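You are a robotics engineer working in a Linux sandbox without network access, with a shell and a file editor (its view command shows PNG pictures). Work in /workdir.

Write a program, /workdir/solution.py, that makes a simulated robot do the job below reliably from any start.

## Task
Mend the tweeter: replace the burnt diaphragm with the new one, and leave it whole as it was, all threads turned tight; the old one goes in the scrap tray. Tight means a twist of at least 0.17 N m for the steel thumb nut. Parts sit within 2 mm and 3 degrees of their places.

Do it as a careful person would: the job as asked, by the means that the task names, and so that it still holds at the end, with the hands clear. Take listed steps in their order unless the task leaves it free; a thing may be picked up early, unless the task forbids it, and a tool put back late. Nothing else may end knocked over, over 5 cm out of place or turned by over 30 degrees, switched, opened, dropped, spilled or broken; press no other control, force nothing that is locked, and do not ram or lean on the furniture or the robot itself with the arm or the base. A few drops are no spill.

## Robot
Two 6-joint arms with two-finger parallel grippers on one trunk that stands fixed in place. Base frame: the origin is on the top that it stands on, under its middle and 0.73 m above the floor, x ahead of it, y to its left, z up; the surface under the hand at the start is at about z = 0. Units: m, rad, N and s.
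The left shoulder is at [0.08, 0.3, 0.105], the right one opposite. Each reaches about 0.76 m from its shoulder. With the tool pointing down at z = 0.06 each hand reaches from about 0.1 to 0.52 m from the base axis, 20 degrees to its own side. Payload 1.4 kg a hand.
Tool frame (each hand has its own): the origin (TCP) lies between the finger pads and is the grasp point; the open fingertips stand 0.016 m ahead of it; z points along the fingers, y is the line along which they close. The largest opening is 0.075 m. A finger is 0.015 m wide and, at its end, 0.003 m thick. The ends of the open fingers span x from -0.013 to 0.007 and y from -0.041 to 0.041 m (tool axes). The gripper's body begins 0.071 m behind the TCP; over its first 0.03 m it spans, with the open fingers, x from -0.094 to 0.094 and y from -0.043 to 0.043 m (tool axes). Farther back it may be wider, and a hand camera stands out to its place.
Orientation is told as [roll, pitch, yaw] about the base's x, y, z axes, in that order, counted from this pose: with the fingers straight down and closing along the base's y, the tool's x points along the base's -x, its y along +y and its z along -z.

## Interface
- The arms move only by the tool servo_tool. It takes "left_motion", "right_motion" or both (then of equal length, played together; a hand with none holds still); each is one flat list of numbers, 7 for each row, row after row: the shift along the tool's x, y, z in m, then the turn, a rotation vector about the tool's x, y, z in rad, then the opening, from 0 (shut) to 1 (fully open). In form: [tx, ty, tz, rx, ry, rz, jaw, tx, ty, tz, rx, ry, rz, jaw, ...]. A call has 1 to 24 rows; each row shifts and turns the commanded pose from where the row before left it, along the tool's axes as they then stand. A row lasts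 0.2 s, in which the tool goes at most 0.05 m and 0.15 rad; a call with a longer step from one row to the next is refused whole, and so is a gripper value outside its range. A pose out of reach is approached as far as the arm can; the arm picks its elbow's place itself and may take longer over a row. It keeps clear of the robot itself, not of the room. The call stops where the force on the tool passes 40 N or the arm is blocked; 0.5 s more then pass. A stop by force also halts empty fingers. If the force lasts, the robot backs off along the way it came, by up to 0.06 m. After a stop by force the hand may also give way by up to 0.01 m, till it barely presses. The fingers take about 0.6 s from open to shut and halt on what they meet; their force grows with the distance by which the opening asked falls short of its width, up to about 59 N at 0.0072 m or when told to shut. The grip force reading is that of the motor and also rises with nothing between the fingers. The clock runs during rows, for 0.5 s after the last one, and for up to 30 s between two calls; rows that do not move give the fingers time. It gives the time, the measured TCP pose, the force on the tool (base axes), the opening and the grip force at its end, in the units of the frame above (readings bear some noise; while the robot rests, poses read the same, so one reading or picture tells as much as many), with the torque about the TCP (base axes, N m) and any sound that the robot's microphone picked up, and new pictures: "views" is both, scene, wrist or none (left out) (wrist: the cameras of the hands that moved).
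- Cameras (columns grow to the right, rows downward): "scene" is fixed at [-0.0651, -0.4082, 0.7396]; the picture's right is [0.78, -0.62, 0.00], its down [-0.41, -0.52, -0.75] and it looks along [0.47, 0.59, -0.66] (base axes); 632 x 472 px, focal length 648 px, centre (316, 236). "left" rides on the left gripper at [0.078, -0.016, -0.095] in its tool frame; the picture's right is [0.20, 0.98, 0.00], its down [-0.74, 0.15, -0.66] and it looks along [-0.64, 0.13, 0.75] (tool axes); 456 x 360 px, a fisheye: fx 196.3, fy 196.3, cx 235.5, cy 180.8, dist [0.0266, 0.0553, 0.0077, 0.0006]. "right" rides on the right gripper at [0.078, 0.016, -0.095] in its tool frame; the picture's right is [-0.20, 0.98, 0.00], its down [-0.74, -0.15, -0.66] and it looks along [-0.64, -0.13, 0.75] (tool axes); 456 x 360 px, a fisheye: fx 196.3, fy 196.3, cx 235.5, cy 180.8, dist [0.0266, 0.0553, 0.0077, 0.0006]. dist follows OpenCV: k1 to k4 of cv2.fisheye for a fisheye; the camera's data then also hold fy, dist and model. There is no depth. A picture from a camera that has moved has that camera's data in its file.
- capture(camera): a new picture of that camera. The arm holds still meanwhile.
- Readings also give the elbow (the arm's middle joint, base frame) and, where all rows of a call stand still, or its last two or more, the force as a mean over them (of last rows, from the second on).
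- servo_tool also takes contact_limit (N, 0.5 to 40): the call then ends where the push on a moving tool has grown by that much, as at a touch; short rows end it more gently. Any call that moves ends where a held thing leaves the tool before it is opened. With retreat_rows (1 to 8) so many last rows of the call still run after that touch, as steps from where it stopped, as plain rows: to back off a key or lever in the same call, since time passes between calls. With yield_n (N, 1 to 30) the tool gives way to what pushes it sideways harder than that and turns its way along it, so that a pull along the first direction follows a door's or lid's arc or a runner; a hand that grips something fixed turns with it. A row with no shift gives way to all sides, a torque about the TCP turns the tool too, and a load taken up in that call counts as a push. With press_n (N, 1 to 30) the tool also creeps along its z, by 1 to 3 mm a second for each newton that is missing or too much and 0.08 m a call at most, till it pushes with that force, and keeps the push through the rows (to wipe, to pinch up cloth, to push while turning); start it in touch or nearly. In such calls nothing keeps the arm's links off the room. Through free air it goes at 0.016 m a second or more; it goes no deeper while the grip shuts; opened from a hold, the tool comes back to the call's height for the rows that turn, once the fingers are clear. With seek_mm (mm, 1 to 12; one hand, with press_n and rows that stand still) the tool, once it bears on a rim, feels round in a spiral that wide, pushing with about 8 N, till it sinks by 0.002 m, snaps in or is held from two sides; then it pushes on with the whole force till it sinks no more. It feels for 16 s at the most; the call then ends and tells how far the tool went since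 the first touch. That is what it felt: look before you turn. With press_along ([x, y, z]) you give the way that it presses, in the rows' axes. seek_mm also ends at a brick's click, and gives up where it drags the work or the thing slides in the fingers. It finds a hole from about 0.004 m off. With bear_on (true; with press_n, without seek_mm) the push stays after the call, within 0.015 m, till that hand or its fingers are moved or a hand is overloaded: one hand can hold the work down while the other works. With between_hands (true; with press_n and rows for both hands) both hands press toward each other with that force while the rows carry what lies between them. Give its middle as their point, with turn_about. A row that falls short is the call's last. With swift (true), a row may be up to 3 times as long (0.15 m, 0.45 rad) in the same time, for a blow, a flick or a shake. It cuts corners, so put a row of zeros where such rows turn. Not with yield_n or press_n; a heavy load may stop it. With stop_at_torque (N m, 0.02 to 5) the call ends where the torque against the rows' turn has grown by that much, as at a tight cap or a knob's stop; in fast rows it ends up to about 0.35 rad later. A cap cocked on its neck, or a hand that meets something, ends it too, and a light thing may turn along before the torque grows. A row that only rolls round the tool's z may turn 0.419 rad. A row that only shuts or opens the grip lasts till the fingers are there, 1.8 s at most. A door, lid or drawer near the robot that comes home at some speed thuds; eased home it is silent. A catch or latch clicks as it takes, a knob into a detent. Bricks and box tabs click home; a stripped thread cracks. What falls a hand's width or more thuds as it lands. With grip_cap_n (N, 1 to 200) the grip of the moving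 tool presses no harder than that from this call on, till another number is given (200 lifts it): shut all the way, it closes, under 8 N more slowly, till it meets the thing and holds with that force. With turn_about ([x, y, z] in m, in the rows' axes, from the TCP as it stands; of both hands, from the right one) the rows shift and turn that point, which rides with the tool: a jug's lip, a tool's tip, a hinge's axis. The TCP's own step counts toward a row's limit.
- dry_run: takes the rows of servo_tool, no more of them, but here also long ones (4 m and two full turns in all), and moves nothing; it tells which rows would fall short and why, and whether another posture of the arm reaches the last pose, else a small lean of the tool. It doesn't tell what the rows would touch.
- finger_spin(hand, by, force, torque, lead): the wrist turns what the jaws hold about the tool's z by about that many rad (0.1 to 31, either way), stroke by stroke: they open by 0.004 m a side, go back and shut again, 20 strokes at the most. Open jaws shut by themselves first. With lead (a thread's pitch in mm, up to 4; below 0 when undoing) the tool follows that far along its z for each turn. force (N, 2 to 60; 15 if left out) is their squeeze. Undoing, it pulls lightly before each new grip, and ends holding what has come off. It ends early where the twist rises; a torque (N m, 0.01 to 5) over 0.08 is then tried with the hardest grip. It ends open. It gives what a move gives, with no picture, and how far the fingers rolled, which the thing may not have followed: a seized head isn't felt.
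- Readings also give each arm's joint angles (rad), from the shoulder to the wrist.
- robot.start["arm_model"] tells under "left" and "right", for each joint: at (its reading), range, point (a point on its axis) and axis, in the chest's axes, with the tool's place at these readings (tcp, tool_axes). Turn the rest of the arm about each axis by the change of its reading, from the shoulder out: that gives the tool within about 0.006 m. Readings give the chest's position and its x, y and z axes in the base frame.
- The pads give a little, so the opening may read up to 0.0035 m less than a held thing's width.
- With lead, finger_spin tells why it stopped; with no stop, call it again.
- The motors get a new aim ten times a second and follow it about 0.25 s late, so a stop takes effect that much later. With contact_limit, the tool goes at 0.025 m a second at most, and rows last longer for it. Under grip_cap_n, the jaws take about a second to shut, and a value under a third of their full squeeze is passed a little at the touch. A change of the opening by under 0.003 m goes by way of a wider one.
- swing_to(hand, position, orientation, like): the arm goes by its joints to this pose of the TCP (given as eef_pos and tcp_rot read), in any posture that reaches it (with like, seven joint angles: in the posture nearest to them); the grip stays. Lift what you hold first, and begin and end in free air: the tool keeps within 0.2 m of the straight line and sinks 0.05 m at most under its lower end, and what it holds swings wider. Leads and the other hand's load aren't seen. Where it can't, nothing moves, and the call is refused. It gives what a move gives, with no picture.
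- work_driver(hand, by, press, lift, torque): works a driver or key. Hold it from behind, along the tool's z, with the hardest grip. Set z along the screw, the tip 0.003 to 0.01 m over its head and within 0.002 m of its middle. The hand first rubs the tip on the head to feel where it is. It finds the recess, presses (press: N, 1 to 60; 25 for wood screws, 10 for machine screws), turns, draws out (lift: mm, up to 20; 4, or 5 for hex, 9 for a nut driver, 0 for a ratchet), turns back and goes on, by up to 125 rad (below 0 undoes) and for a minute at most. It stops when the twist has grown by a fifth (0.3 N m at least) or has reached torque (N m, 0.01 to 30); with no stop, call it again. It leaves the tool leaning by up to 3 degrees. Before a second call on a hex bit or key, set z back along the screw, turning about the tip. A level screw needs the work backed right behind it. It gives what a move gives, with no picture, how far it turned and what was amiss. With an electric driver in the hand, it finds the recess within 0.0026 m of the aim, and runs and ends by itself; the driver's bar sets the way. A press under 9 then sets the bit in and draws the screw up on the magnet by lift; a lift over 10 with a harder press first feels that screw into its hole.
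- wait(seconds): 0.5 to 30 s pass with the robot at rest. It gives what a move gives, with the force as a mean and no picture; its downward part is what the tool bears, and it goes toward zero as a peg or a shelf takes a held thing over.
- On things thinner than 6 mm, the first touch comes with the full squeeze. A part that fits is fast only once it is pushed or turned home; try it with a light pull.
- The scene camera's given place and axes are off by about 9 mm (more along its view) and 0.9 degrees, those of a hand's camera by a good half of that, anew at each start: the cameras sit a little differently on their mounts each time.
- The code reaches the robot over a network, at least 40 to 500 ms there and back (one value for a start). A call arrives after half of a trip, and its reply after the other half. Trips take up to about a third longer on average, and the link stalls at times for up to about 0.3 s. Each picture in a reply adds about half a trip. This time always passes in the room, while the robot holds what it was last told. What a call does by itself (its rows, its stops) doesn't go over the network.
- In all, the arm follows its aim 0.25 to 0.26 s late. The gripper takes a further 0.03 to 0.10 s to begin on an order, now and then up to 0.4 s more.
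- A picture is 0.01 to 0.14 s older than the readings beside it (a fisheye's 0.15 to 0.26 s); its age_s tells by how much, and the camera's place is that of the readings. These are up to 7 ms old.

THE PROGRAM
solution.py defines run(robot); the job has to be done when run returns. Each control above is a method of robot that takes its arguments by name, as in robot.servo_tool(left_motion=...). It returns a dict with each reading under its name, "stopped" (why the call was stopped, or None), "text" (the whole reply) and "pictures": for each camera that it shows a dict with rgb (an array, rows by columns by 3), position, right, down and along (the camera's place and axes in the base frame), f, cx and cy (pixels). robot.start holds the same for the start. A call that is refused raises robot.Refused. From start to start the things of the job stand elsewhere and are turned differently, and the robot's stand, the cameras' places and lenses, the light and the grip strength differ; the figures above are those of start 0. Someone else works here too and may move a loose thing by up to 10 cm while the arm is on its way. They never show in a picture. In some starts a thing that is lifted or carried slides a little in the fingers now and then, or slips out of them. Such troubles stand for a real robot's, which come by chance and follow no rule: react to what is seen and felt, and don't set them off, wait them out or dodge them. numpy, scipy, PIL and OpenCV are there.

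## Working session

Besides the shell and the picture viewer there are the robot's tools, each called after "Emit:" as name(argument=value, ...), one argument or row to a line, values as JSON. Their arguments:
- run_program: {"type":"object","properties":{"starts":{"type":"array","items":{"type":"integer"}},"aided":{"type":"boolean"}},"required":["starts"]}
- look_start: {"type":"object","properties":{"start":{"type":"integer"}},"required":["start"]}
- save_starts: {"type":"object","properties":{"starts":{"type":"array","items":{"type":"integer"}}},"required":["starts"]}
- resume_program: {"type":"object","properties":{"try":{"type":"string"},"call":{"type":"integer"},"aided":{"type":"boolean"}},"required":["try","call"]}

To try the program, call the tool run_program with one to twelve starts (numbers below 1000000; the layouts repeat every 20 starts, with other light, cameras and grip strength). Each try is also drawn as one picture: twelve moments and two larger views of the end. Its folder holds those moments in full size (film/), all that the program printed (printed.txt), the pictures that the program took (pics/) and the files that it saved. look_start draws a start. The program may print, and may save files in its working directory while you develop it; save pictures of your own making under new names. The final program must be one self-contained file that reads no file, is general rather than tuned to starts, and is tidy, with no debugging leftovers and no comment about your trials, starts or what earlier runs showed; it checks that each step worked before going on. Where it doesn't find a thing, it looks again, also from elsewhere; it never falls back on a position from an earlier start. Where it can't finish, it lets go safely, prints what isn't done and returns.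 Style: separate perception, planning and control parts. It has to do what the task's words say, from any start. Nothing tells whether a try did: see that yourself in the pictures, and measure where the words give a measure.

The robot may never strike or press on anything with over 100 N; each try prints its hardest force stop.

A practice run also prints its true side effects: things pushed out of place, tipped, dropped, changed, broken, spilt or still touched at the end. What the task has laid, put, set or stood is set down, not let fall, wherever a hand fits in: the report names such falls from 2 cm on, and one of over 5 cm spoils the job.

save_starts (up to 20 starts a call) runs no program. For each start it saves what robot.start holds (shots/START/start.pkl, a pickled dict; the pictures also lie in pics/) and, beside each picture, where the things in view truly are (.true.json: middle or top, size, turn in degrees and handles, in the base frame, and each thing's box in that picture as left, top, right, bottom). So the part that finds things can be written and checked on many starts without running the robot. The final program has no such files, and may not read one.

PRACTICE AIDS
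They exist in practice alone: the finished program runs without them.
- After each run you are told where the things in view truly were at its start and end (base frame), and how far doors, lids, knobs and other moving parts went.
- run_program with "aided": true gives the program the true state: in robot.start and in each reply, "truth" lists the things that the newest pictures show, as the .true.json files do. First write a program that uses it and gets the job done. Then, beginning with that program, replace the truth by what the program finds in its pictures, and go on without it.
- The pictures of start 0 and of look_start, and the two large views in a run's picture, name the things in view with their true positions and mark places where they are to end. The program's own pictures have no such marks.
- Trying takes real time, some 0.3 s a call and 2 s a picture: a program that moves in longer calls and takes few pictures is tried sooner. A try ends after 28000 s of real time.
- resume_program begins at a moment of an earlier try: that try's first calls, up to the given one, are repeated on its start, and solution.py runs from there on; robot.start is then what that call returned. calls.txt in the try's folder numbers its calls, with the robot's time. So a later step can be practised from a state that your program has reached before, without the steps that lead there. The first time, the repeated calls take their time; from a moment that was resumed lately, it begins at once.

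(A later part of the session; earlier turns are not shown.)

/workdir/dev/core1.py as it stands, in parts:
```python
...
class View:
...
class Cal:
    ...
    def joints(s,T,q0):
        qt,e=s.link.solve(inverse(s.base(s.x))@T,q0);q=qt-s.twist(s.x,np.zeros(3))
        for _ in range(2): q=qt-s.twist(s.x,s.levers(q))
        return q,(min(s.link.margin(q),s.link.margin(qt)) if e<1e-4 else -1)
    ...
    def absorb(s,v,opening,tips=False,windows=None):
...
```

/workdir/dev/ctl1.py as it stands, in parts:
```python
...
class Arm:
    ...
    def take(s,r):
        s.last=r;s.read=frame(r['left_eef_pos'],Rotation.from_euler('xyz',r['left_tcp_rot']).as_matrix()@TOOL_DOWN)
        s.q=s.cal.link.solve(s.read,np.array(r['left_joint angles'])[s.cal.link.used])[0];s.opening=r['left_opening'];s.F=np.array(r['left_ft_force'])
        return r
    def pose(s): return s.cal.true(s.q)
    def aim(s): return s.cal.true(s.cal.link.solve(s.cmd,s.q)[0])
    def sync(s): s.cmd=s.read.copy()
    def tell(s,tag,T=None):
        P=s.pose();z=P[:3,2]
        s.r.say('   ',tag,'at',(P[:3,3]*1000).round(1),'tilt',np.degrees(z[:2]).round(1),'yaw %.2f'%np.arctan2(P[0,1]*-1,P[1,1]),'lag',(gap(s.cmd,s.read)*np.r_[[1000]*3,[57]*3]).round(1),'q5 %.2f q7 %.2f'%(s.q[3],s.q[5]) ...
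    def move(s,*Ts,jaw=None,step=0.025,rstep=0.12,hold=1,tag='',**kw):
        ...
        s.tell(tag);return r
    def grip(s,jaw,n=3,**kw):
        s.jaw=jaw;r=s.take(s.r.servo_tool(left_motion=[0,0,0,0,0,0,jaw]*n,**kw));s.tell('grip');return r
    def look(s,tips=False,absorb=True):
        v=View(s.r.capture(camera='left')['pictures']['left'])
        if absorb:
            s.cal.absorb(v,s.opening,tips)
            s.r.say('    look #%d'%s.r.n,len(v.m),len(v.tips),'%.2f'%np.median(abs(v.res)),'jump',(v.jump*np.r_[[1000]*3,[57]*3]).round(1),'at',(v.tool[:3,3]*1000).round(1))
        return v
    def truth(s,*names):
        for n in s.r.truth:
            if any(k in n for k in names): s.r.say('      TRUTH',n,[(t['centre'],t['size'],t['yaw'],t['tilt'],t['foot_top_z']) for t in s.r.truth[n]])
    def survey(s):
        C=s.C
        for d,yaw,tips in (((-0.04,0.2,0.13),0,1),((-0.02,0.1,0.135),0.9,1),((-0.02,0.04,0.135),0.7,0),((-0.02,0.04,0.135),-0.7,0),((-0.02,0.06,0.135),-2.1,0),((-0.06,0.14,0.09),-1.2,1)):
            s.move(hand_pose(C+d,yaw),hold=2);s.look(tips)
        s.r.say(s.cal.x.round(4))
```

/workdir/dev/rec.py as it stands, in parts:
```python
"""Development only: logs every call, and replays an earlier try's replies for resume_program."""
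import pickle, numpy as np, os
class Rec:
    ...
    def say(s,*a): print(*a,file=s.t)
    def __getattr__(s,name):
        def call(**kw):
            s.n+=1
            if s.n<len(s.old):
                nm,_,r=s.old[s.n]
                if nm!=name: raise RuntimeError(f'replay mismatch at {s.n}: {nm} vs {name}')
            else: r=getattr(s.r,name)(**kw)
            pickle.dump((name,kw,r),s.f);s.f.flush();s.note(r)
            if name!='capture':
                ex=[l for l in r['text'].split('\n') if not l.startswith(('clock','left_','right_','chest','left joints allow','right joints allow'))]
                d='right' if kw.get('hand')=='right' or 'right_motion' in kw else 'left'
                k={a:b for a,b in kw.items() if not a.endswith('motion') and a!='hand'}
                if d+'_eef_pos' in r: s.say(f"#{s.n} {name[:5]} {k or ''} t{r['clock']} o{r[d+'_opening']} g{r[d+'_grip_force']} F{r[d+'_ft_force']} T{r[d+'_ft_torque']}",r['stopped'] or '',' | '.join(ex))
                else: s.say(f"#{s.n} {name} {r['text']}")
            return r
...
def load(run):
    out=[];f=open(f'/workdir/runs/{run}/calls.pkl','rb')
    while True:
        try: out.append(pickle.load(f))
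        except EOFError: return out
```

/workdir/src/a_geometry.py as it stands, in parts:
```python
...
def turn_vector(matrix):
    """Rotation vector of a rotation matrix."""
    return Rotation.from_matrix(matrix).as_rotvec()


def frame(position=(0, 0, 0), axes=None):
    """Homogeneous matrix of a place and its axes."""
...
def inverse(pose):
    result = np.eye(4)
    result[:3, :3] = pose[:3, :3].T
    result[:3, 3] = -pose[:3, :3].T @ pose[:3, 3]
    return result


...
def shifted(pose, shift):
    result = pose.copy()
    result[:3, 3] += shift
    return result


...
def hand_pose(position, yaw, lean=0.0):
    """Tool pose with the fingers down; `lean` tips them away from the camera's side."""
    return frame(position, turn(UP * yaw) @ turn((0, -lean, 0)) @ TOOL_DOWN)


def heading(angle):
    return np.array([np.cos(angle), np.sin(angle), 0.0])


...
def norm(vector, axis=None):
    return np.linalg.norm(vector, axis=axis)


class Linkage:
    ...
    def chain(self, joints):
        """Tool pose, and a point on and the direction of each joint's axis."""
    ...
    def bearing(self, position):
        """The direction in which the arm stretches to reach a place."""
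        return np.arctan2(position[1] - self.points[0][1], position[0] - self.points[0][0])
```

View /workdir/v/m.png

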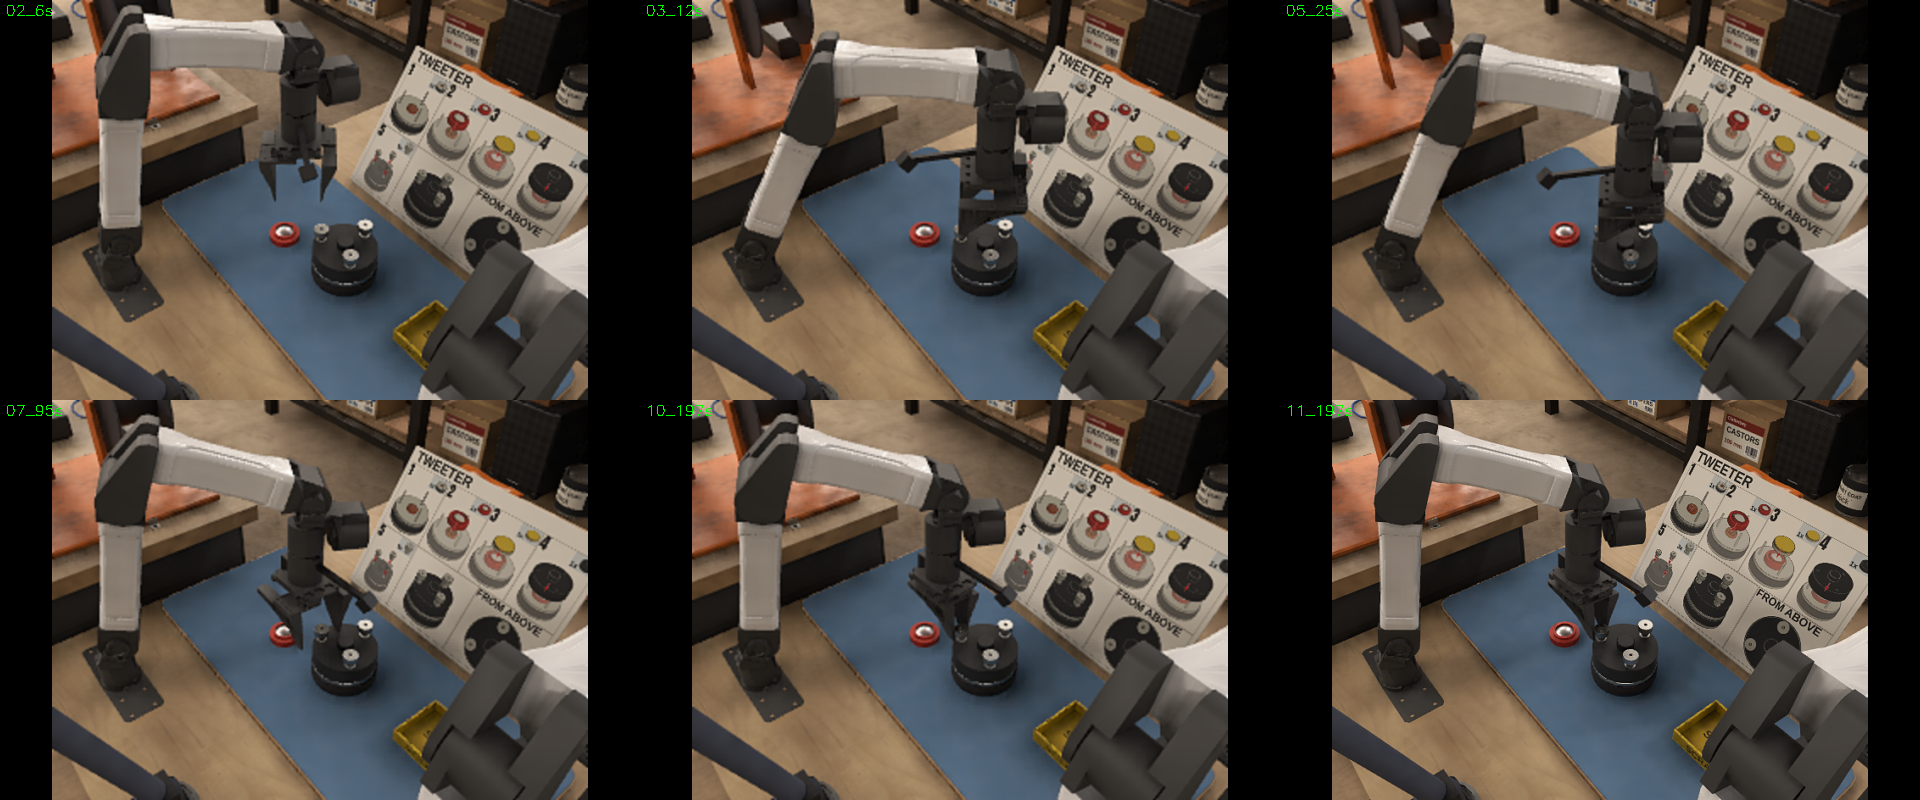

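```bash
cd /workdir; cat > solution.py <<'E'
import sys; sys.path.insert(0,'/workdir/dev')
from ctl1 import *
def run(robot):
    robot=Rec(robot,('004_start0',18));a=Arm(robot);a.survey()
    N=a.C+0.043*heading(2.0944)
    a.move(shifted(a.aim(),UP*0.045),hand_pose(N+UP*0.13,-0.7),jaw=0.55);a.look()
    a.move(hand_pose(N+UP*0.108,-0.7));a.look()
    a.move(hand_pose(N+UP*0.097,-0.7));a.look()
    def nut():
        t=min(robot.truth['steel thumb nut'],key=lambda t:norm(np.array(t['centre'][:2])-N[:2]));robot.say('      NUT',t['centre'],t['yaw'],t['tilt'],t['foot_top_z']);return t
    z=0.097;lo,hi=-2.25,1.0
    a.move(hand_pose(N+UP*z,lo),jaw=0.45,rstep=0.14,tag='back')
    for k in range(8):
        a.grip(0,2,grip_cap_n=20)
        z+=0.0006
        a.move(hand_pose(N+UP*z,(lo+hi)/2),hand_pose(N+UP*z,hi),rstep=0.14,hold=0,tag='stroke');nut()
        a.move(hand_pose(N+UP*(z+0.005),hi),hold=2,tag='pull');nut()
        if k%3==0:a.look();nut()
        if a.pose()[2,3]>z+0.004: break
        a.move(hand_pose(N+UP*z,hi),hold=0,tag='relax')
        a.grip(0.45,1)
        a.move(hand_pose(N+UP*z,(lo+hi)/2),hand_pose(N+UP*z,lo),rstep=0.14 if k<2 else 0.3,swift=k>=2,tag='back')
E
```

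```text
(no output)
```

Emit:
resume_program(
  try="004_start0",
  call=18,
  aided=true,
)

```text
start 0: the program ran to its end; ended at 155 s after 54 calls; force stops 0; side effects: none; picture: runs/005_start0/film.png
truly, at the start (base frame, m): new diaphragm middle [0.337, 0.199, 0.02], turned 57.0 degrees; rear cover middle [0.367, 0.065, 0.069], turned -90.0 degrees; steel thumb nut middle [0.41, 0.065, 0.089], turned -90.0 degrees; steel thumb nut middle [0.346, 0.102, 0.089], turned -90.0 degrees; steel thumb nut middle [0.346, 0.028, 0.089], turned -90.0 degrees; scrap tray top [0.387, -0.145, 0.015], turned -90.0 degrees; scrap tray middle [0.387, -0.145, 0.023], turned -90.0 degrees; horn tweeter magnet middle [0.367, 0.065, 0.049], turned -90.0 degrees; repair board middle [0.357, 0.065, 0.006], turned -90.0 degrees; tweeter leaflet middle [0.643, 0.049, 0.133], turned -91.0 degrees; flight case left latch middle [0.488, -0.617, -0.015], turned to 0.0 degrees (shut 0.0, open 70.0); cable reeler crank middle [0.306, 0.68, 0.312], turned to 0.0 degrees (shut 0.0, open 360.0)
truly, at the end (base frame, m): new diaphragm middle [0.337, 0.199, 0.02], turned 58.0 degrees; rear cover middle [0.367, 0.065, 0.069], turned -90.0 degrees; steel thumb nut middle [0.41, 0.065, 0.089], turned -90.0 degrees; steel thumb nut middle [0.345, 0.102, 0.092], turned -59.0 degrees; steel thumb nut middle [0.346, 0.028, 0.089], turned -90.0 degrees; scrap tray top [0.387, -0.145, 0.015], turned -90.0 degrees; horn tweeter magnet middle [0.367, 0.065, 0.049], turned -90.0 degrees; repair board middle [0.357, 0.065, 0.006], turned -90.0 degrees; scrap tray middle [0.387, -0.145, 0.023], turned -90.0 degrees; tweeter leaflet middle [0.643, 0.049, 0.133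], turned -91.0 degrees; flight case left latch middle [0.488, -0.617, -0.015], turned to 0.0 degrees (shut 0.0, open 70.0)
truly, parts that move: flight case left latch turns from 0 (shut) to 70 (open) degrees: 0 at the start, 0 to 0 on the way, 0 at the end; cable reeler crank turns from 0 (shut) to 360 (open) degrees: 0 at the start, 0 to 0 on the way, 0 at the end
```

```bash
cd /workdir; ls runs; sed -n '/^#17/,$p' runs/005*/log.txt | cut -c1-220; tail -3 runs/005*/calls.txt
```

```text
002_start0
003_start0
003_start1
003_start5
004_start0
005_start0
#17 servo  t26.7 o0.041 g0.2 F[2.4, -1.9, 0.6] T[-0.02, 0.04, 0.01]  
     at [345.1 103.6  94.4] tilt [-0.5  0.4] yaw -0.70 lag [ 0.5 -1.4  2.8 -0.4 -0.5 -0.3] q5 1.26 q7 -0.04
    look #18 169 0 0.06 jump [ 0.3  0.4 -0.2  0.   0.  -0. ] at [344.2 103.1  94.3]
#19 servo  t32.5 o0.0343 g0.1 F[1.4, -1.3, 0.3] T[0.03, -0.01, 0.0]  
    back at [346.1 103.2  95.5] tilt [-0.   0.1] yaw -2.25 lag [-0.7 -1.   1.5 -0.1 -0.  -0.2] q5 1.19 q7 -1.47
#20 servo {'grip_cap_n': 20} t34.4 o0.024 g16.2 F[0.4, -0.6, 0.7] T[-0.04, 0.03, 0.0]  
    grip at [346.8 102.4  95.6] tilt [ 0.1 -0. ] yaw -2.25 lag [-1.3 -0.1  1.3  0.   0.1 -0.2] q5 1.19 q7 -1.47
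#21 servo  t40.1 o0.024 g15.2 F[2.6, -1.6, 0.7] T[-0.01, -0.12, -0.07]  
    stroke at [345.7 102.6  96.3] tilt [-0.4  0.5] yaw 0.99 lag [-0.2 -0.3  1.6 -0.5 -0.4  0.8] q5 1.20 q7 1.50
      NUT [0.345, 0.102, 0.089] 96.0 0 [0.077, 0.102]
#22 servo  t41.4 o0.0239 g17.2 F[0.1, -1.0, -2.7] T[-0.04, -0.03, -0.05]  
    pull at [344.8 102.3  96.2] tilt [-0.5  0.6] yaw 1.00 lag [ 0.8 -0.1  6.7 -0.6 -0.5  0.3] q5 1.21 q7 1.51
      NUT [0.345, 0.102, 0.089] 97.0 0 [0.077, 0.102]
    look #23 164 0 0.16 jump [-0.6  0.1 -0.8  0.1  0.1 -0.1] at [344.5 102.7  95.9]
      NUT [0.345, 0.102, 0.089] 97.0 0 [0.077, 0.102]
#24 servo  t42.9 o0.0239 g18.0 F[0.1, 0.1, 0.0] T[0.05, -0.04, -0.03]  
    relax at [344.6 101.9  95.2] tilt [-0.5  0.8] yaw 0.99 lag [ 1.   0.4  2.6 -0.8 -0.5  0.4] q5 1.21 q7 1.51
#25 servo  t44.1 o0.034 g0.0 F[2.3, -1.8, 0.2] T[0.06, 0.01, -0.02]  
    grip at [345.4 102.1  96.2] tilt [-0.2  0.1] yaw 1.00 lag [ 0.1  0.1  1.5 -0.1 -0.2  0.1] q5 1.20 q7 1.51
#26 servo {'swift': False} t49.7 o0.034 g0.0 F[1.5, -1.7, 2.1] T[-0.01, 0.02, 0.03]  
#27 servo {'swift': False} t50.6 o0.034 g0.0 F[1.0, -1.5, 0.0] T[0.01, 0.03, 0.02]  
    back at [345.5 102.5  96.6] tilt [-0.   0.2] yaw -2.24 lag [-0.  -0.3  1.1 -0.2 -0.  -0.5] q5 1.20 q7 -1.46
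#28 servo {'grip_cap_n': 20} t52.6 o0.0239 g18.6 F[-0.1, 1.0, 0.9] T[-0.09, -0.13, 0.02]  
    grip at [345.9 102.3  96.5] tilt [-0.   0.2] yaw -2.25 lag [-0.4 -0.1  1.2 -0.2 -0.  -0.1] q5 1.20 q7 -1.47
#29 servo  t58.2 o0.0239 g17.6 F[3.4, -1.8, 2.1] T[-0.13, -0.14, -0.08]  
    stroke at [344.5 101.7  97. ] tilt [-0.4  0.4] yaw 0.99 lag [ 1.1  0.6  1.4 -0.4 -0.4  0.6] q5 1.21 q7 1.51
      NUT [0.345, 0.102, 0.09] -78.0 0 [0.077, 0.102]
#30 servo  t59.6 o0.0239 g18.0 F[-2.9, -0.1, -4.4] T[-0.15, -0.21, -0.02]  
    pull at [344.3 102.4  96.9] tilt [-0.7  0.5] yaw 0.99 lag [ 1.4 -0.1  6.6 -0.5 -0.7  0.6] q5 1.21 q7 1.51
      NUT [0.345, 0.102, 0.09] -78.0 0 [0.077, 0.102]
#31 servo  t60.5 o0.0239 g18.2 F[2.6, -0.3, 4.1] T[0.04, 0.12, -0.13]  
    relax at [344.3 101.4  96.7] tilt [-0.4  0.5] yaw 0.99 lag [ 1.3  0.9  1.7 -0.5 -0.4  0.7] q5 1.21 q7 1.51
#32 servo  t61.6 o0.0341 g0.1 F[2.2, -0.7, 0.6] T[-0.01, 0.05, -0.07]  
    grip at [344.4 101.8  96.8] tilt [-0.4  0.5] yaw 0.99 lag [ 1.2  0.5  1.6 -0.5 -0.4  0.7] q5 1.21 q7 1.51
#33 servo {'swift': False} t67.4 o0.0341 g0.0 F[5.1, -4.8, 1.2] T[0.0, 0.07, 0.06]  
#34 servo {'swift': False} t68.3 o0.0341 g0.0 F[1.5, -1.0, 0.2] T[0.0, 0.03, 0.02]  
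    back at [345.4 101.8  97.1] tilt [-0.3  0.3] yaw -2.25 lag [ 0.1  0.4  1.3 -0.3 -0.3 -0.3] q5 1.20 q7 -1.47
#35 servo {'grip_cap_n': 20} t70.1 o0.0239 g17.3 F[-0.7, 0.4, 0.2] T[-0.09, -0.05, 0.0]  
    grip at [345.5 101.9  97.1] tilt [-0.2  0.2] yaw -2.25 lag [-0.   0.3  1.2 -0.2 -0.2 -0. ] q5 1.20 q7 -1.47
#36 servo  t75.7 o0.0238 g17.9 F[4.1, -1.5, 1.2] T[-0.16, -0.12, -0.08]  
    stroke at [344.6 102.3  97.4] tilt [-0.3  0.6] yaw 0.99 lag [ 0.9  0.   1.5 -0.6 -0.3  0.3] q5 1.21 q7 1.51
      NUT [0.345, 0.102, 0.09] 103.0 0 [0.078, 0.103]
#37 servo  t77.1 o0.0238 g18.1 F[-1.4, 1.0, -4.5] T[-0.2, -0.19, -0.05]  
    pull at [344.2 102.4  97.5] tilt [-0.4  0.7] yaw 0.99 lag [ 1.4 -0.1  6.5 -0.7 -0.4  0.3] q5 1.21 q7 1.52
      NUT [0.345, 0.102, 0.09] 103.0 0 [0.078, 0.103]
#38 servo  t78.0 o0.0238 g17.7 F[2.7, 0.3, 1.5] T[0.01, -0.12, -0.03]  
    relax at [344.6 101.9  97.2] tilt [-0.3  0.6] yaw 0.99 lag [ 1.   0.4  1.7 -0.6 -0.3  0.3] q5 1.21 q7 1.52
#39 servo  t79.1 o0.0339 g0.0 F[1.8, -2.1, 1.1] T[0.04, 0.02, -0.06]  
    grip at [345.3 101.8  97.5] tilt [-0.4  0.3] yaw 1.00 lag [ 0.2  0.5  1.4 -0.3 -0.4  0.1] q5 1.21 q7 1.52
#40 servo {'swift': True} t82.6 o0.0339 g0.1 F[2.1, -1.6, 0.8] T[0.02, -0.01, 0.01]  
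    back at [345.5 101.8  98.3] tilt [-0.2  0.3] yaw -2.24 lag [ 0.   0.4  0.7 -0.3 -0.2 -0.4] q5 1.21 q7 -1.46
#41 servo {'grip_cap_n': 20} t84.3 o0.0242 g17.0 F[0.8, 0.6, 0.0] T[-0.1, -0.08, 0.05]  
    grip at [345.7 101.7  98.8] tilt [-0.1  0.2] yaw -2.24 lag [-0.2  0.5  0.1 -0.1 -0.1 -0.3] q5 1.21 q7 -1.47
#42 servo  t90.5 o0.0239 g16.6 F[2.2, -0.2, 0.9] T[-0.02, 0.0, 0.01]  
    stroke at [344.7 102.2  98.9] tilt [0.1 0.4] yaw 0.99 lag [ 0.8  0.1  0.5 -0.4  0.1  0.3] q5 1.21 q7 1.52
      NUT [0.345, 0.102, 0.091] -76.0 0 [0.078, 0.103]
#43 servo  t91.8 o0.0239 g17.0 F[-0.4, 0.7, -4.4] T[-0.18, -0.2, -0.02]  
    pull at [344.2 102.3  99.1] tilt [-0.1  0.5] yaw 1.00 lag [ 1.4 -0.   5.4 -0.5 -0.1  0.2] q5 1.21 q7 1.52
      NUT [0.345, 0.102, 0.091] -76.0 0 [0.078, 0.103]
    look #44 165 0 0.14 jump [-0.2  0.1 -0.3  0.1  0.  -0.1] at [344.5 103.   99.6]
      NUT [0.345, 0.102, 0.091] -76.0 0 [0.078, 0.103]
#45 servo  t93.3 o0.0239 g17.0 F[0.7, -0.9, 1.7] T[-0.05, -0.12, 0.02]  
    relax at [345.  102.4  99.2] tilt [0.1 0.5] yaw 1.00 lag [ 0.5 -0.1  0.3 -0.5  0.1  0.2] q5 1.21 q7 1.52
#46 servo  t94.4 o0.0336 g0.0 F[1.2, -1.1, 1.3] T[0.03, 0.0, 0.03]  
    grip at [345.  101.9  98.5] tilt [0.1 0.3] yaw 1.00 lag [ 0.5  0.4  0.9 -0.3  0.1  0.1] q5 1.20 q7 1.52
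#47 servo {'swift': True} t97.8 o0.0336 g0.2 F[1.6, -2.0, 0.9] T[0.01, 0.02, 0.0]  
    back at [344.8 102.5  98.8] tilt [-0.2  0.3] yaw -2.24 lag [ 0.8 -0.2  0.8 -0.3 -0.2 -0.4] q5 1.21 q7 -1.47
#48 servo {'grip_cap_n': 20} t99.6 o0.0241 g16.5 F[1.1, 0.0, -0.2] T[-0.02, 0.03, 0.04]  
    grip at [345.7 101.8  99.2] tilt [0.1 0.1] yaw -2.25 lag [-0.1  0.5  0.3 -0.1  0.1 -0.3] q5 1.20 q7 -1.47
#49 servo  t105.2 o0.0239 g16.8 F[-3.5, 1.9, 0.7] T[-0.01, -0.18, -0.1]  
    stroke at [344.5 101.9  99.1] tilt [-0.   0.5] yaw 0.99 lag [ 1.1  0.4  1.  -0.5 -0.   0.5] q5 1.21 q7 1.51
      NUT [0.345, 0.102, 0.091] 107.0 0 [0.079, 0.104]
#50 servo  t106.5 o0.0239 g16.9 F[-1.5, 0.7, -3.7] T[-0.05, -0.08, -0.02]  
    pull at [344.4 102.7  99.5] tilt [-0.1  0.6] yaw 0.99 lag [ 1.2 -0.5  5.7 -0.6 -0.1  0.3] q5 1.21 q7 1.51
      NUT [0.345, 0.102, 0.091] 107.0 0 [0.079, 0.104]
#51 servo  t107.5 o0.0239 g16.8 F[1.6, -1.1, 1.4] T[0.05, -0.09, -0.04]  
    relax at [344.8 102.3  99.2] tilt [0.1 0.5] yaw 0.99 lag [ 0.7  0.1  0.9 -0.5  0.1  0.3] q5 1.21 q7 1.51
#52 servo  t108.6 o0.034 g0.1 F[1.4, -2.1, 1.0] T[0.08, -0.01, -0.05]  
    grip at [344.4 102.6  99. ] tilt [0.2 0.4] yaw 1.00 lag [ 1.1 -0.3  1.1 -0.4  0.2  0.2] q5 1.20 q7 1.52
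#53 servo {'swift': True} t112.0 o0.034 g0.0 F[3.8, -3.6, 0.2] T[0.08, 0.05, 0.02]  
    back at [345.6 102.7  99. ] tilt [-0.2  0.3] yaw -2.24 lag [-0.  -0.5  1.2 -0.3 -0.2 -0.5] q5 1.21 q7 -1.47
#54 servo {'grip_cap_n': 20} t114.0 o0.0241 g15.9 F[1.0, -0.5, 0.3] T[-0.06, 0.0, 0.01]  
    grip at [345.7 101.7  98.9] tilt [0.1 0.1] yaw -2.24 lag [-0.1  0.6  1.2 -0.1  0.1 -0.4] q5 1.20 q7 -1.47
#55 servo  t119.6 o0.0242 g16.0 F[1.8, 0.0, 1.1] T[-0.04, -0.08, -0.02]  
    stroke at [344.6 102.1  99. ] tilt [-0.2  0.6] yaw 0.99 lag [ 1.   0.2  1.8 -0.6 -0.2  0.6] q5 1.21 q7 1.51
      NUT [0.345, 0.102, 0.091] -70.0 0 [0.079, 0.104]
#56 servo  t121.0 o0.0242 g16.1 F[-3.1, 0.8, -5.1] T[-0.07, -0.11, 0.0]  
    pull at [344.2 102.5  99.6] tilt [-0.4  0.6] yaw 0.99 lag [ 1.4 -0.3  6.3 -0.6 -0.4  0.6] q5 1.22 q7 1.51
      NUT [0.345, 0.102, 0.091] -70.0 0 [0.079, 0.104]
#57 servo  t121.9 o0.0242 g16.3 F[-0.9, -0.6, -0.7] T[0.04, -0.14, 0.01]  
    relax at [344.8 102.1  99.1] tilt [-0.2  0.5] yaw 0.99 lag [ 0.7  0.1  1.7 -0.5 -0.2  0.6] q5 1.21 q7 1.51
#58 servo  t123.0 o0.0342 g0.0 F[0.6, -0.5, 0.2] T[0.06, 0.01, -0.03]  
    grip at [345.  102.   99.3] tilt [-0.3  0.5] yaw 1.00 lag [ 0.5  0.2  1.5 -0.5 -0.3  0.1] q5 1.21 q7 1.52
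#59 servo {'swift': True} t126.4 o0.0342 g0.1 F[0.8, -1.5, 1.2] T[0.01, 0.02, 0.0]  
    back at [344.7 102.1  99.3] tilt [-0.1  0.4] yaw -2.24 lag [ 0.9  0.2  1.5 -0.4 -0.2 -0.7] q5 1.21 q7 -1.46
#60 servo {'grip_cap_n': 20} t128.3 o0.0245 g17.1 F[0.7, 0.7, -0.4] T[0.01, 0.0, 0.01]  
    grip at [344.8 101.3  99.7] tilt [0. 0.] yaw -2.25 lag [ 0.8  1.   1.  -0.   0.  -0.1] q5 1.21 q7 -1.47
#61 servo  t134.0 o0.0245 g16.3 F[6.4, -4.4, 2.2] T[0.18, 0.06, -0.07]  
    stroke at [345.6 103.2 100.2] tilt [0.  0.8] yaw 1.00 lag [-0.1 -0.9  1.1 -0.8  0.   0.1] q5 1.22 q7 1.52
      NUT [0.345, 0.102, 0.092] 115.0 0 [0.079, 0.104]
#62 servo  t135.3 o0.0245 g16.1 F[-0.8, 0.1, -3.2] T[-0.04, -0.06, -0.05]  
    pull at [344.7 102.8 100.1] tilt [-0.1  0.8] yaw 1.00 lag [ 0.9 -0.5  6.3 -0.8 -0.1 -0.1] q5 1.22 q7 1.52
      NUT [0.345, 0.102, 0.092] 115.0 0 [0.079, 0.104]
    look #63 167 0 0.15 jump [-0.5  0.4 -0.1  0.1  0.  -0.1] at [344.8 103.6 100.1]
      NUT [0.345, 0.102, 0.092] 115.0 0 [0.079, 0.104]
#64 servo  t136.8 o0.0245 g17.0 F[1.8, -1.4, 1.7] T[0.08, 0.02, -0.01]  
    relax at [344.8 102.8 100.1] tilt [0.  0.8] yaw 1.00 lag [ 0.7 -0.5  1.2 -0.8  0.  -0.1] q5 1.21 q7 1.52
#65 servo  t137.9 o0.0333 g0.0 F[0.5, -0.2, -0.4] T[0.05, 0.0, 0.0]  
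    grip at [344.8 102.6  99.9] tilt [0.1 0.7] yaw 1.00 lag [ 0.7 -0.3  1.3 -0.7  0.1  0.1] q5 1.21 q7 1.52
#66 servo {'swift': True} t141.3 o0.0333 g0.1 F[1.3, -0.8, 1.4] T[0.01, 0.03, 0.03]  
    back at [344.1 102.1 100.3] tilt [-0.2  0.3] yaw -2.24 lag [ 1.4  0.1  1.  -0.3 -0.2 -0.6] q5 1.21 q7 -1.46
#67 servo {'grip_cap_n': 20} t143.1 o0.0244 g16.7 F[1.4, -1.1, -0.1] T[-0.03, 0.03, -0.04]  
    grip at [345.  101.2 100.1] tilt [0.2 0.1] yaw -2.24 lag [ 0.5  1.   1.1 -0.   0.2 -0.4] q5 1.20 q7 -1.46
#68 servo  t148.7 o0.0244 g17.1 F[-3.8, 1.6, 0.6] T[-0.09, -0.1, -0.12]  
    stroke at [343.8 101.9 100.5] tilt [-0.1  0.8] yaw 1.00 lag [ 1.7  0.5  1.4 -0.8 -0.1  0.2] q5 1.22 q7 1.52
      NUT [0.345, 0.102, 0.092] -59.0 0 [0.08, 0.105]
#69 servo  t150.0 o0.0244 g17.2 F[-2.0, 2.0, -4.4] T[-0.15, -0.08, -0.05]  
    pull at [343.9 102.7 100.6] tilt [-0.3  0.7] yaw 1.00 lag [ 1.7 -0.4  6.4 -0.7 -0.3  0.1] q5 1.22 q7 1.52
      NUT [0.345, 0.102, 0.092] -59.0 0 [0.08, 0.105]
#70 servo  t151.0 o0.0244 g17.4 F[1.9, -0.1, 0.0] T[0.01, -0.01, -0.06]  
    relax at [344.3 102.  100.2] tilt [-0.1  0.6] yaw 1.00 lag [ 1.2  0.3  1.7 -0.6 -0.1  0.2] q5 1.22 q7 1.52
#71 servo  t151.9 o0.0334 g0.1 F[2.2, 0.3, 0.5] T[0.04, 0.03, -0.03]  
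    grip at [344.3 102.  100.4] tilt [-0.2  0.5] yaw 1.00 lag [ 1.2  0.3  1.5 -0.4 -0.2 -0.1] q5 1.22 q7 1.52
#72 servo {'swift': True} t155.3 o0.0334 g0.0 F[1.8, -1.3, 0.4] T[0.02, 0.0, 0.01]  
    back at [344.6 102.  101.5] tilt [-0.2  0.2] yaw -2.24 lag [ 1.   0.2  0.4 -0.1 -0.3 -0.7] q5 1.22 q7 -1.46
70 151.0 s servo_tool
71 151.9 s servo_tool
72 155.3 s servo_tool
```

```bash
cd /workdir/runs; for d in 002* 003* 004* 005*; do echo $d; stat -c '%y %n' $d/solution.py $d/pics/000_left.png $d/pics/$(ls $d/pics | tail -1) $d/*.pkl $d/film.png 2>/dev/null| cut -c12-19,36-; done; stat -c '%y %n' 005*/pics/*.png | cut -c12-19,36-; uptime
```

```text
002_start0
23:09:13 002_start0/solution.py
00:00:00 002_start0/pics/000_left.png
00:00:00 002_start0/pics/021_left.png
23:10:26 002_start0/log.pkl
00:00:00 002_start0/film.png
003_start0
23:12:49 003_start0/solution.py
00:00:00 003_start0/pics/000_left.png
00:00:00 003_start0/pics/101_left.png
23:15:05 003_start0/log.pkl
00:00:00 003_start0/film.png
003_start1
23:12:50 003_start1/solution.py
00:00:00 003_start1/pics/000_left.png
00:00:00 003_start1/pics/099_left.png
23:14:56 003_start1/log.pkl
00:00:00 003_start1/film.png
003_start5
23:12:49 003_start5/solution.py
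00:00:00 003_start5/pics/000_left.png
00:00:00 003_start5/pics/100_left.png
23:14:59 003_start5/log.pkl
00:00:00 003_start5/film.png
004_start0
23:24:51 004_start0/solution.py
00:00:00 004_start0/pics/000_left.png
00:00:00 004_start0/pics/031_left.png
23:30:04 004_start0/calls.pkl
00:00:00 004_start0/film.png
005_start0
23:32:07 005_start0/solution.py
00:00:00 005_start0/pics/082_left.png
23:38:36 005_start0/calls.pkl
00:00:00 005_start0/film.png
00:00:00 005_start0/pics/023_left.png
00:00:00 005_start0/pics/030_left.png
00:00:00 005_start0/pics/057_left.png
00:00:00 005_start0/pics/082_left.png
 23:39:36 up  1:00,  0 users,  load average: 0.07, 0.02, 0.03
```

```bash
cd /workdir/dev; cat > study5.py <<'E'
from core1 import *
for i in range(20):
    st=pickle.load(open(f'/workdir/shots/{i}/start.pkl','rb'));c=Cal(st);dx=-0.05 if i==18 else 0;c.x[20:25]=[0.357+dx,0.065,0,0.367+dx,0.065]
    for k in (20,21,22): c.cov[k,k]=1e-10
    v=View(st['pictures']['left']);c.absorb(v,0.075,True)
    print(i,len(v.m),len(v.tips),(v.jump*np.r_[[1000]*3,[57]*3]).round(1),st['pictures']['left']['f'],st['pictures']['left']['cx'],v.rgb.shape,round(float(v.level),2))
c=Cal(st)
for off in (0,-0.07,0.07):
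  c.x[3]=off;c.x[9]=off*0.18
  for xy,z in (((0.41,0.065),0.11),((0.41,0.065),0.125),((0.346,0.028),0.12),((0.367,0.065),0.14)):
    b=c.link.bearing(xy)
    for L in (0.15,0.25,0.35):
        q=c.link.home;o=[]
        for r in (0,0.5,1,1.4,1.7,1.9):
            q,m=c.joints(hand_pose((*xy,z),b+r,L),q);o.append(1.536-max(q[3],q[3]+off))
        print(off,xy,z,L,np.round(o,2),'q7 %.2f'%q[5])
E
python3 study5.py
```

```text
0 129 2 [ 1.1 -3.8  1.   0.5  4.6 -0. ] 196.3 235.5 (360, 456, 3) 0.17
1 107 2 [-1.3 -6.7  2.5  0.7  1.2  0.7] 196.3 235.5 (360, 456, 3) 0.2
2 123 2 [ 3.  -7.7  2.4  0.8 -0.7 -1. ] 196.3 235.5 (360, 456, 3) 0.22
3 110 2 [ 4.4 -0.9 -3.   3.3  2.   1.1] 196.3 235.5 (360, 456, 3) 0.18
4 120 2 [-33.1 -16.7  23.   -1.1  -3.1  -1.8] 196.3 235.5 (360, 456, 3) 0.21
5 100 1 [  9.6   8.2 -12.6   1.9   2.3   1. ] 196.3 235.5 (360, 456, 3) 0.19
6 108 2 [ 5.7 -3.  -2.   3.2  0.8 -1.4] 196.3 235.5 (360, 456, 3) 0.2
7 103 1 [ 8.9  5.  -9.   1.9  1.9 -0.2] 196.3 235.5 (360, 456, 3) 0.14
8 113 2 [-33.1  -7.2  19.3  -0.3  -1.1  -3.4] 196.3 235.5 (360, 456, 3) 0.22
9 98 2 [ 2.7  3.5 -6.5  0.1 -2.9  5.3] 196.3 235.5 (360, 456, 3) 0.2
10 118 2 [ 3.2 -0.4 -3.   2.4  0.1  1.7] 196.3 235.5 (360, 456, 3) 0.17
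11 122 2 [ 3.4 -2.4 -1.8  0.9  0.7 -2. ] 196.3 235.5 (360, 456, 3) 0.2
12 124 2 [ 2.1 -7.5  3.  -0.   1.6  0.5] 196.3 235.5 (360, 456, 3) 0.24
13 102 1 [ 2.7 -2.1 -2.3 -0.3  4.7  0.9] 196.3 235.5 (360, 456, 3) 0.23
14 110 2 [ 1.8 -5.4  1.1  1.5  0.  -1.3] 196.3 235.5 (360, 456, 3) 0.23
15 118 1 [-38.8 -22.8  31.8  -1.5  -6.1  -0.8] 196.3 235.5 (360, 456, 3) 0.16
16 117 2 [ 3.2 -4.3 -1.4  1.4 -2.6 -0.7] 196.3 235.5 (360, 456, 3) 0.18
17 105 2 [ 2.1 -2.6  0.1  2.5  5.3 -3. ] 196.3 235.5 (360, 456, 3) 0.23
18 97 0 [-2.8  0.2  4.6  2.3 -0.7 -5.3] 196.3 235.5 (360, 456, 3) 0.22
19 108 1 [-0.9 -5.7  1.9  0.1  1.7  1.3] 196.3 235.5 (360, 456, 3) 0.24
0 (0.41, 0.065) 0.11 0.15 [0.2  0.18 0.14 0.1  0.06 0.04] q7 1.86
0 (0.41, 0.065) 0.11 0.25 [ 0.37  0.34  0.23  0.12  0.03 -0.03] q7 1.91
0 (0.41, 0.065) 0.11 0.35 [ 0.54  0.48  0.32  0.14 -0.01 -0.11] q7 1.96
0 (0.41, 0.065) 0.125 0.15 [ 0.13  0.11  0.07  0.03 -0.01 -0.03] q7 1.86
0 (0.41, 0.065) 0.125 0.25 [ 0.31  0.27  0.17  0.05 -0.04 -0.1 ] q7 1.91
0 (0.41, 0.065) 0.125 0.35 [ 0.47  0.42  0.25  0.07 -0.08 -0.19] q7 1.96
0 (0.346, 0.028) 0.12 0.15 [0.23 0.22 0.18 0.13 0.09 0.06] q7 1.86
0 (0.346, 0.028) 0.12 0.25 [0.39 0.35 0.25 0.15 0.06 0.  ] q7 1.91
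0 (0.346, 0.028) 0.12 0.35 [ 0.54  0.48  0.33  0.16  0.02 -0.07] q7 1.96
0 (0.367, 0.065) 0.14 0.15 [ 0.17  0.15  0.11  0.06  0.02 -0.01] q7 1.86
0 (0.367, 0.065) 0.14 0.25 [ 0.32  0.28  0.19  0.08 -0.01 -0.07] q7 1.91
0 (0.367, 0.065) 0.14 0.35 [ 0.47  0.41  0.26  0.09 -0.05 -0.14] q7 1.96
-0.07 (0.41, 0.065) 0.11 0.15 [ 0.09  0.08  0.04 -0.01 -0.04 -0.07] q7 1.84
-0.07 (0.41, 0.065) 0.11 0.25 [ 0.27  0.24  0.14  0.02 -0.08 -0.14] q7 1.89
-0.07 (0.41, 0.065) 0.11 0.35 [ 0.44  0.39  0.23  0.04 -0.11 -0.22] q7 1.94
-0.07 (0.41, 0.065) 0.125 0.15 [ 0.01 -0.   -0.04 -0.08 -0.12 -0.14] q7 1.84
-0.07 (0.41, 0.065) 0.125 0.25 [ 0.21  0.17  0.07 -0.05 -0.15 -0.21] q7 1.89
-0.07 (0.41, 0.065) 0.125 0.35 [ 0.38  0.33  0.16 -0.03 -0.19 -0.3 ] q7 1.94
-0.07 (0.346, 0.028) 0.12 0.15 [ 0.14  0.13  0.08  0.04 -0.   -0.03] q7 1.84
-0.07 (0.346, 0.028) 0.12 0.25 [ 0.3   0.27  0.17  0.06 -0.03 -0.09] q7 1.88
-0.07 (0.346, 0.028) 0.12 0.35 [ 0.45  0.4   0.25  0.08 -0.06 -0.16] q7 1.94
-0.07 (0.367, 0.065) 0.14 0.15 [ 0.07  0.05  0.01 -0.03 -0.07 -0.1 ] q7 1.84
-0.07 (0.367, 0.065) 0.14 0.25 [ 0.23  0.2   0.1  -0.01 -0.1  -0.16] q7 1.89
-0.07 (0.367, 0.065) 0.14 0.35 [ 0.38  0.33  0.18  0.01 -0.14 -0.23] q7 1.94
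0.07 (0.41, 0.065) 0.11 0.15 [0.23 0.22 0.17 0.13 0.09 0.06] q7 1.88
0.07 (0.41, 0.065) 0.11 0.25 [ 0.4   0.36  0.26  0.14  0.05 -0.01] q7 1.92
0.07 (0.41, 0.065) 0.11 0.35 [ 0.55  0.49  0.33  0.15  0.01 -0.08] q7 1.97
0.07 (0.41, 0.065) 0.125 0.15 [ 0.16  0.15  0.11  0.06  0.02 -0.  ] q7 1.88
0.07 (0.41, 0.065) 0.125 0.25 [ 0.33  0.29  0.19  0.08 -0.01 -0.07] q7 1.92
0.07 (0.41, 0.065) 0.125 0.35 [ 0.49  0.43  0.27  0.09 -0.06 -0.15] q7 1.97
0.07 (0.346, 0.028) 0.12 0.15 [0.25 0.24 0.19 0.14 0.1  0.08] q7 1.88
0.07 (0.346, 0.028) 0.12 0.25 [0.4  0.37 0.27 0.16 0.07 0.01] q7 1.93
0.07 (0.346, 0.028) 0.12 0.35 [ 0.55  0.49  0.33  0.17  0.03 -0.05] q7 1.98
0.07 (0.367, 0.065) 0.14 0.15 [0.19 0.17 0.13 0.08 0.04 0.01] q7 1.88
0.07 (0.367, 0.065) 0.14 0.25 [ 0.33  0.3   0.2   0.09  0.   -0.05] q7 1.93
0.07 (0.367, 0.065) 0.14 0.35 [ 0.48  0.42  0.27  0.1  -0.04 -0.12] q7 1.98
```

```bash
cd /workdir; python3 - <<'E'
import re
s=open('dev/rec.py').read()
s=s.replace("import pickle, numpy as np, os","import pickle, numpy as np, os, time")
s=s.replace("            s.n+=1\n","            s.n+=1;t0=time.time()\n").replace("t{r['clock']} o","t{r['clock']} w{time.time()-t0:.0f} o")
open('dev/rec.py','w').write(s)
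s=open('dev/ctl1.py').read()
s=s.replace("    def grip(s","""    def play(s,steps,tag='',**kw):
        rows=[];q=s.q;cmd=s.cmd;mg=9
        for T,jaw in steps:
            if T is None: rows.append([0]*6+[jaw]);continue
            q,m=s.cal.joints(T,q);mg=min(mg,m);W=s.cal.link.chain(q)[0];D=inverse(cmd)@W;cmd=W
            rows.append(list(D[:3,3])+list(turn_vector(D[:3,:3]))+[jaw])
        s.jaw=jaw
        if mg<0.01: s.r.say('    MARGIN',round(mg,3))
        while rows:
            r=s.take(s.r.servo_tool(left_motion=[float(x) for row in rows[:24] for x in row],**kw));rows=rows[24:]
            if r['stopped']: break
        s.cmd=cmd
        if r['stopped']: s.sync()
        s.tell(tag);return r
    def grip(s""")
s=s.replace("(-0.04,0.2,0.13),0,1),((-0.02,0.1,0.135),0.9,1)","(-0.02,0.12,0.14),0,0),((-0.02,0.1,0.135),0.9,0),((-0.04,0.2,0.13),0.3,1)")
open('dev/ctl1.py','w').write(s)
E
cat > solution.py <<'E'
import sys,os; sys.path.insert(0,'/workdir/dev')
from ctl1 import *
LEAN=0.22
def run(robot):
    robot=Rec(robot);a=Arm(robot);a.survey()
    no=int(os.getcwd().split('start')[-1]);ang,rs={0:(2.0944,0.42),1:(0,0.3),5:(-2.0944,0.42),13:(0,0.42)}[no]
    N=a.C+0.043*heading(ang);b=a.cal.link.bearing(N)
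    def H(p,yaw): return hand_pose(p,yaw,LEAN)@frame((0.002,0,0))
    def nut(N=N):
        t=min(robot.truth['steel thumb nut'],key=lambda t:norm(np.array(t['centre'][:2])-N[:2]));robot.say('      NUT',t['centre'],t['yaw'],t['tilt'],t['foot_top_z']);return t
    def span(z):
        out=[]
        for sg in (-1,1):
            q=a.cal.joints(H(N+UP*z,b),a.cal.link.home)[0];r=0
            while True:
                q,m=a.cal.joints(H(N+UP*z,b+sg*(r+0.05)),q)
                if m<0.07: break
                r+=0.05
            out.append(b+sg*r)
        return out
    def arc(z0,z1,y0,y1,jaw):
        n=int(np.ceil(abs(y1-y0)/rs));return [(H(N+UP*(z0+(z1-z0)*i/n),y0+(y1-y0)*i/n),jaw) for i in range(1,n+1)]
    O=0.036/0.075;G=0.0215/0.075
    a.move(shifted(a.aim(),UP*0.045),H(N+UP*0.125,b),jaw=O);a.look()
    z=0.097;a.move(H(N+UP*z,b));a.look()
    lo,hi=span(0.112);robot.say('span',lo-b,hi-b);y=b;total=0
    for k in range(34):
        dz=0.0008*(hi-lo)/6.283
        st=([(H(N+UP*z,y),G),(None,O)] if k else [])+arc(z,z,y,lo,O)+[(None,O),(None,G)]+arc(z,z+dz,lo,hi,G)
        if k>4: st[-1]=(shifted(st[-1][0],UP*0.007),G);st[-2]=(shifted(st[-2][0],UP*0.003),G)
        a.play(st,swift=True,tag='stroke');z+=dz;y=hi;total+=hi-lo;t=nut()
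        if k>4 and a.pose()[2,3]>z+0.004:
            a.play([(H(N+UP*(z+0.012),y),G),(None,G)],tag='pull');t=nut()
            if a.pose()[2,3]>z+0.008: break
    robot.say('FREE after',total/6.283,z)
    a.look();a.move(H(N+UP*(z+0.02),b),rstep=0.14);a.look();nut()
    P=a.C+[-0.10,0.04,0]
    a.move(H(P+UP*0.125,b),H(P+UP*0.045,b));a.look();nut(P)
    a.move(H(P+UP*0.030,b),step=0.005);nut(P);a.look()
    a.grip(O,2);nut(P);a.move(H(P+UP*0.07,b));a.look();nut(P)
    a.move(H(P+UP*0.032,b),step=0.01);a.look();a.grip(G,2);nut(P)
    a.move(H(P+UP*0.125,b),H(N+UP*0.125,b));a.look();nut()
    a.move(H(N+UP*0.113,b));a.look();nut()
    for zz in (0.110,0.107,0.104,0.101):
        a.move(H(N+UP*zz,b));nut()
    a.look();z=min(a.pose()[2,3],0.109);y=b
    for k in range(34):
        dz=0.0008*(y-lo)/6.283
        a.play(arc(z-0.003,z-dz-0.003,y,lo,G),swift=True,tag='on',stop_at_torque=0.25);z-=dz;t=nut()
        if a.last['stopped'] or t['foot_top_z'][0]<0.0765: break
        if k<3: a.play([(H(N+UP*(z+0.007),lo),G),(None,G)],tag='pull');nut()
        a.play([(H(N+UP*z,lo),G),(None,O)]+arc(z,z,lo,hi,O)+[(None,O),(None,G)],swift=True,tag='back');y=hi;nut()
    a.look()
E
```

```text
(no output)
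```

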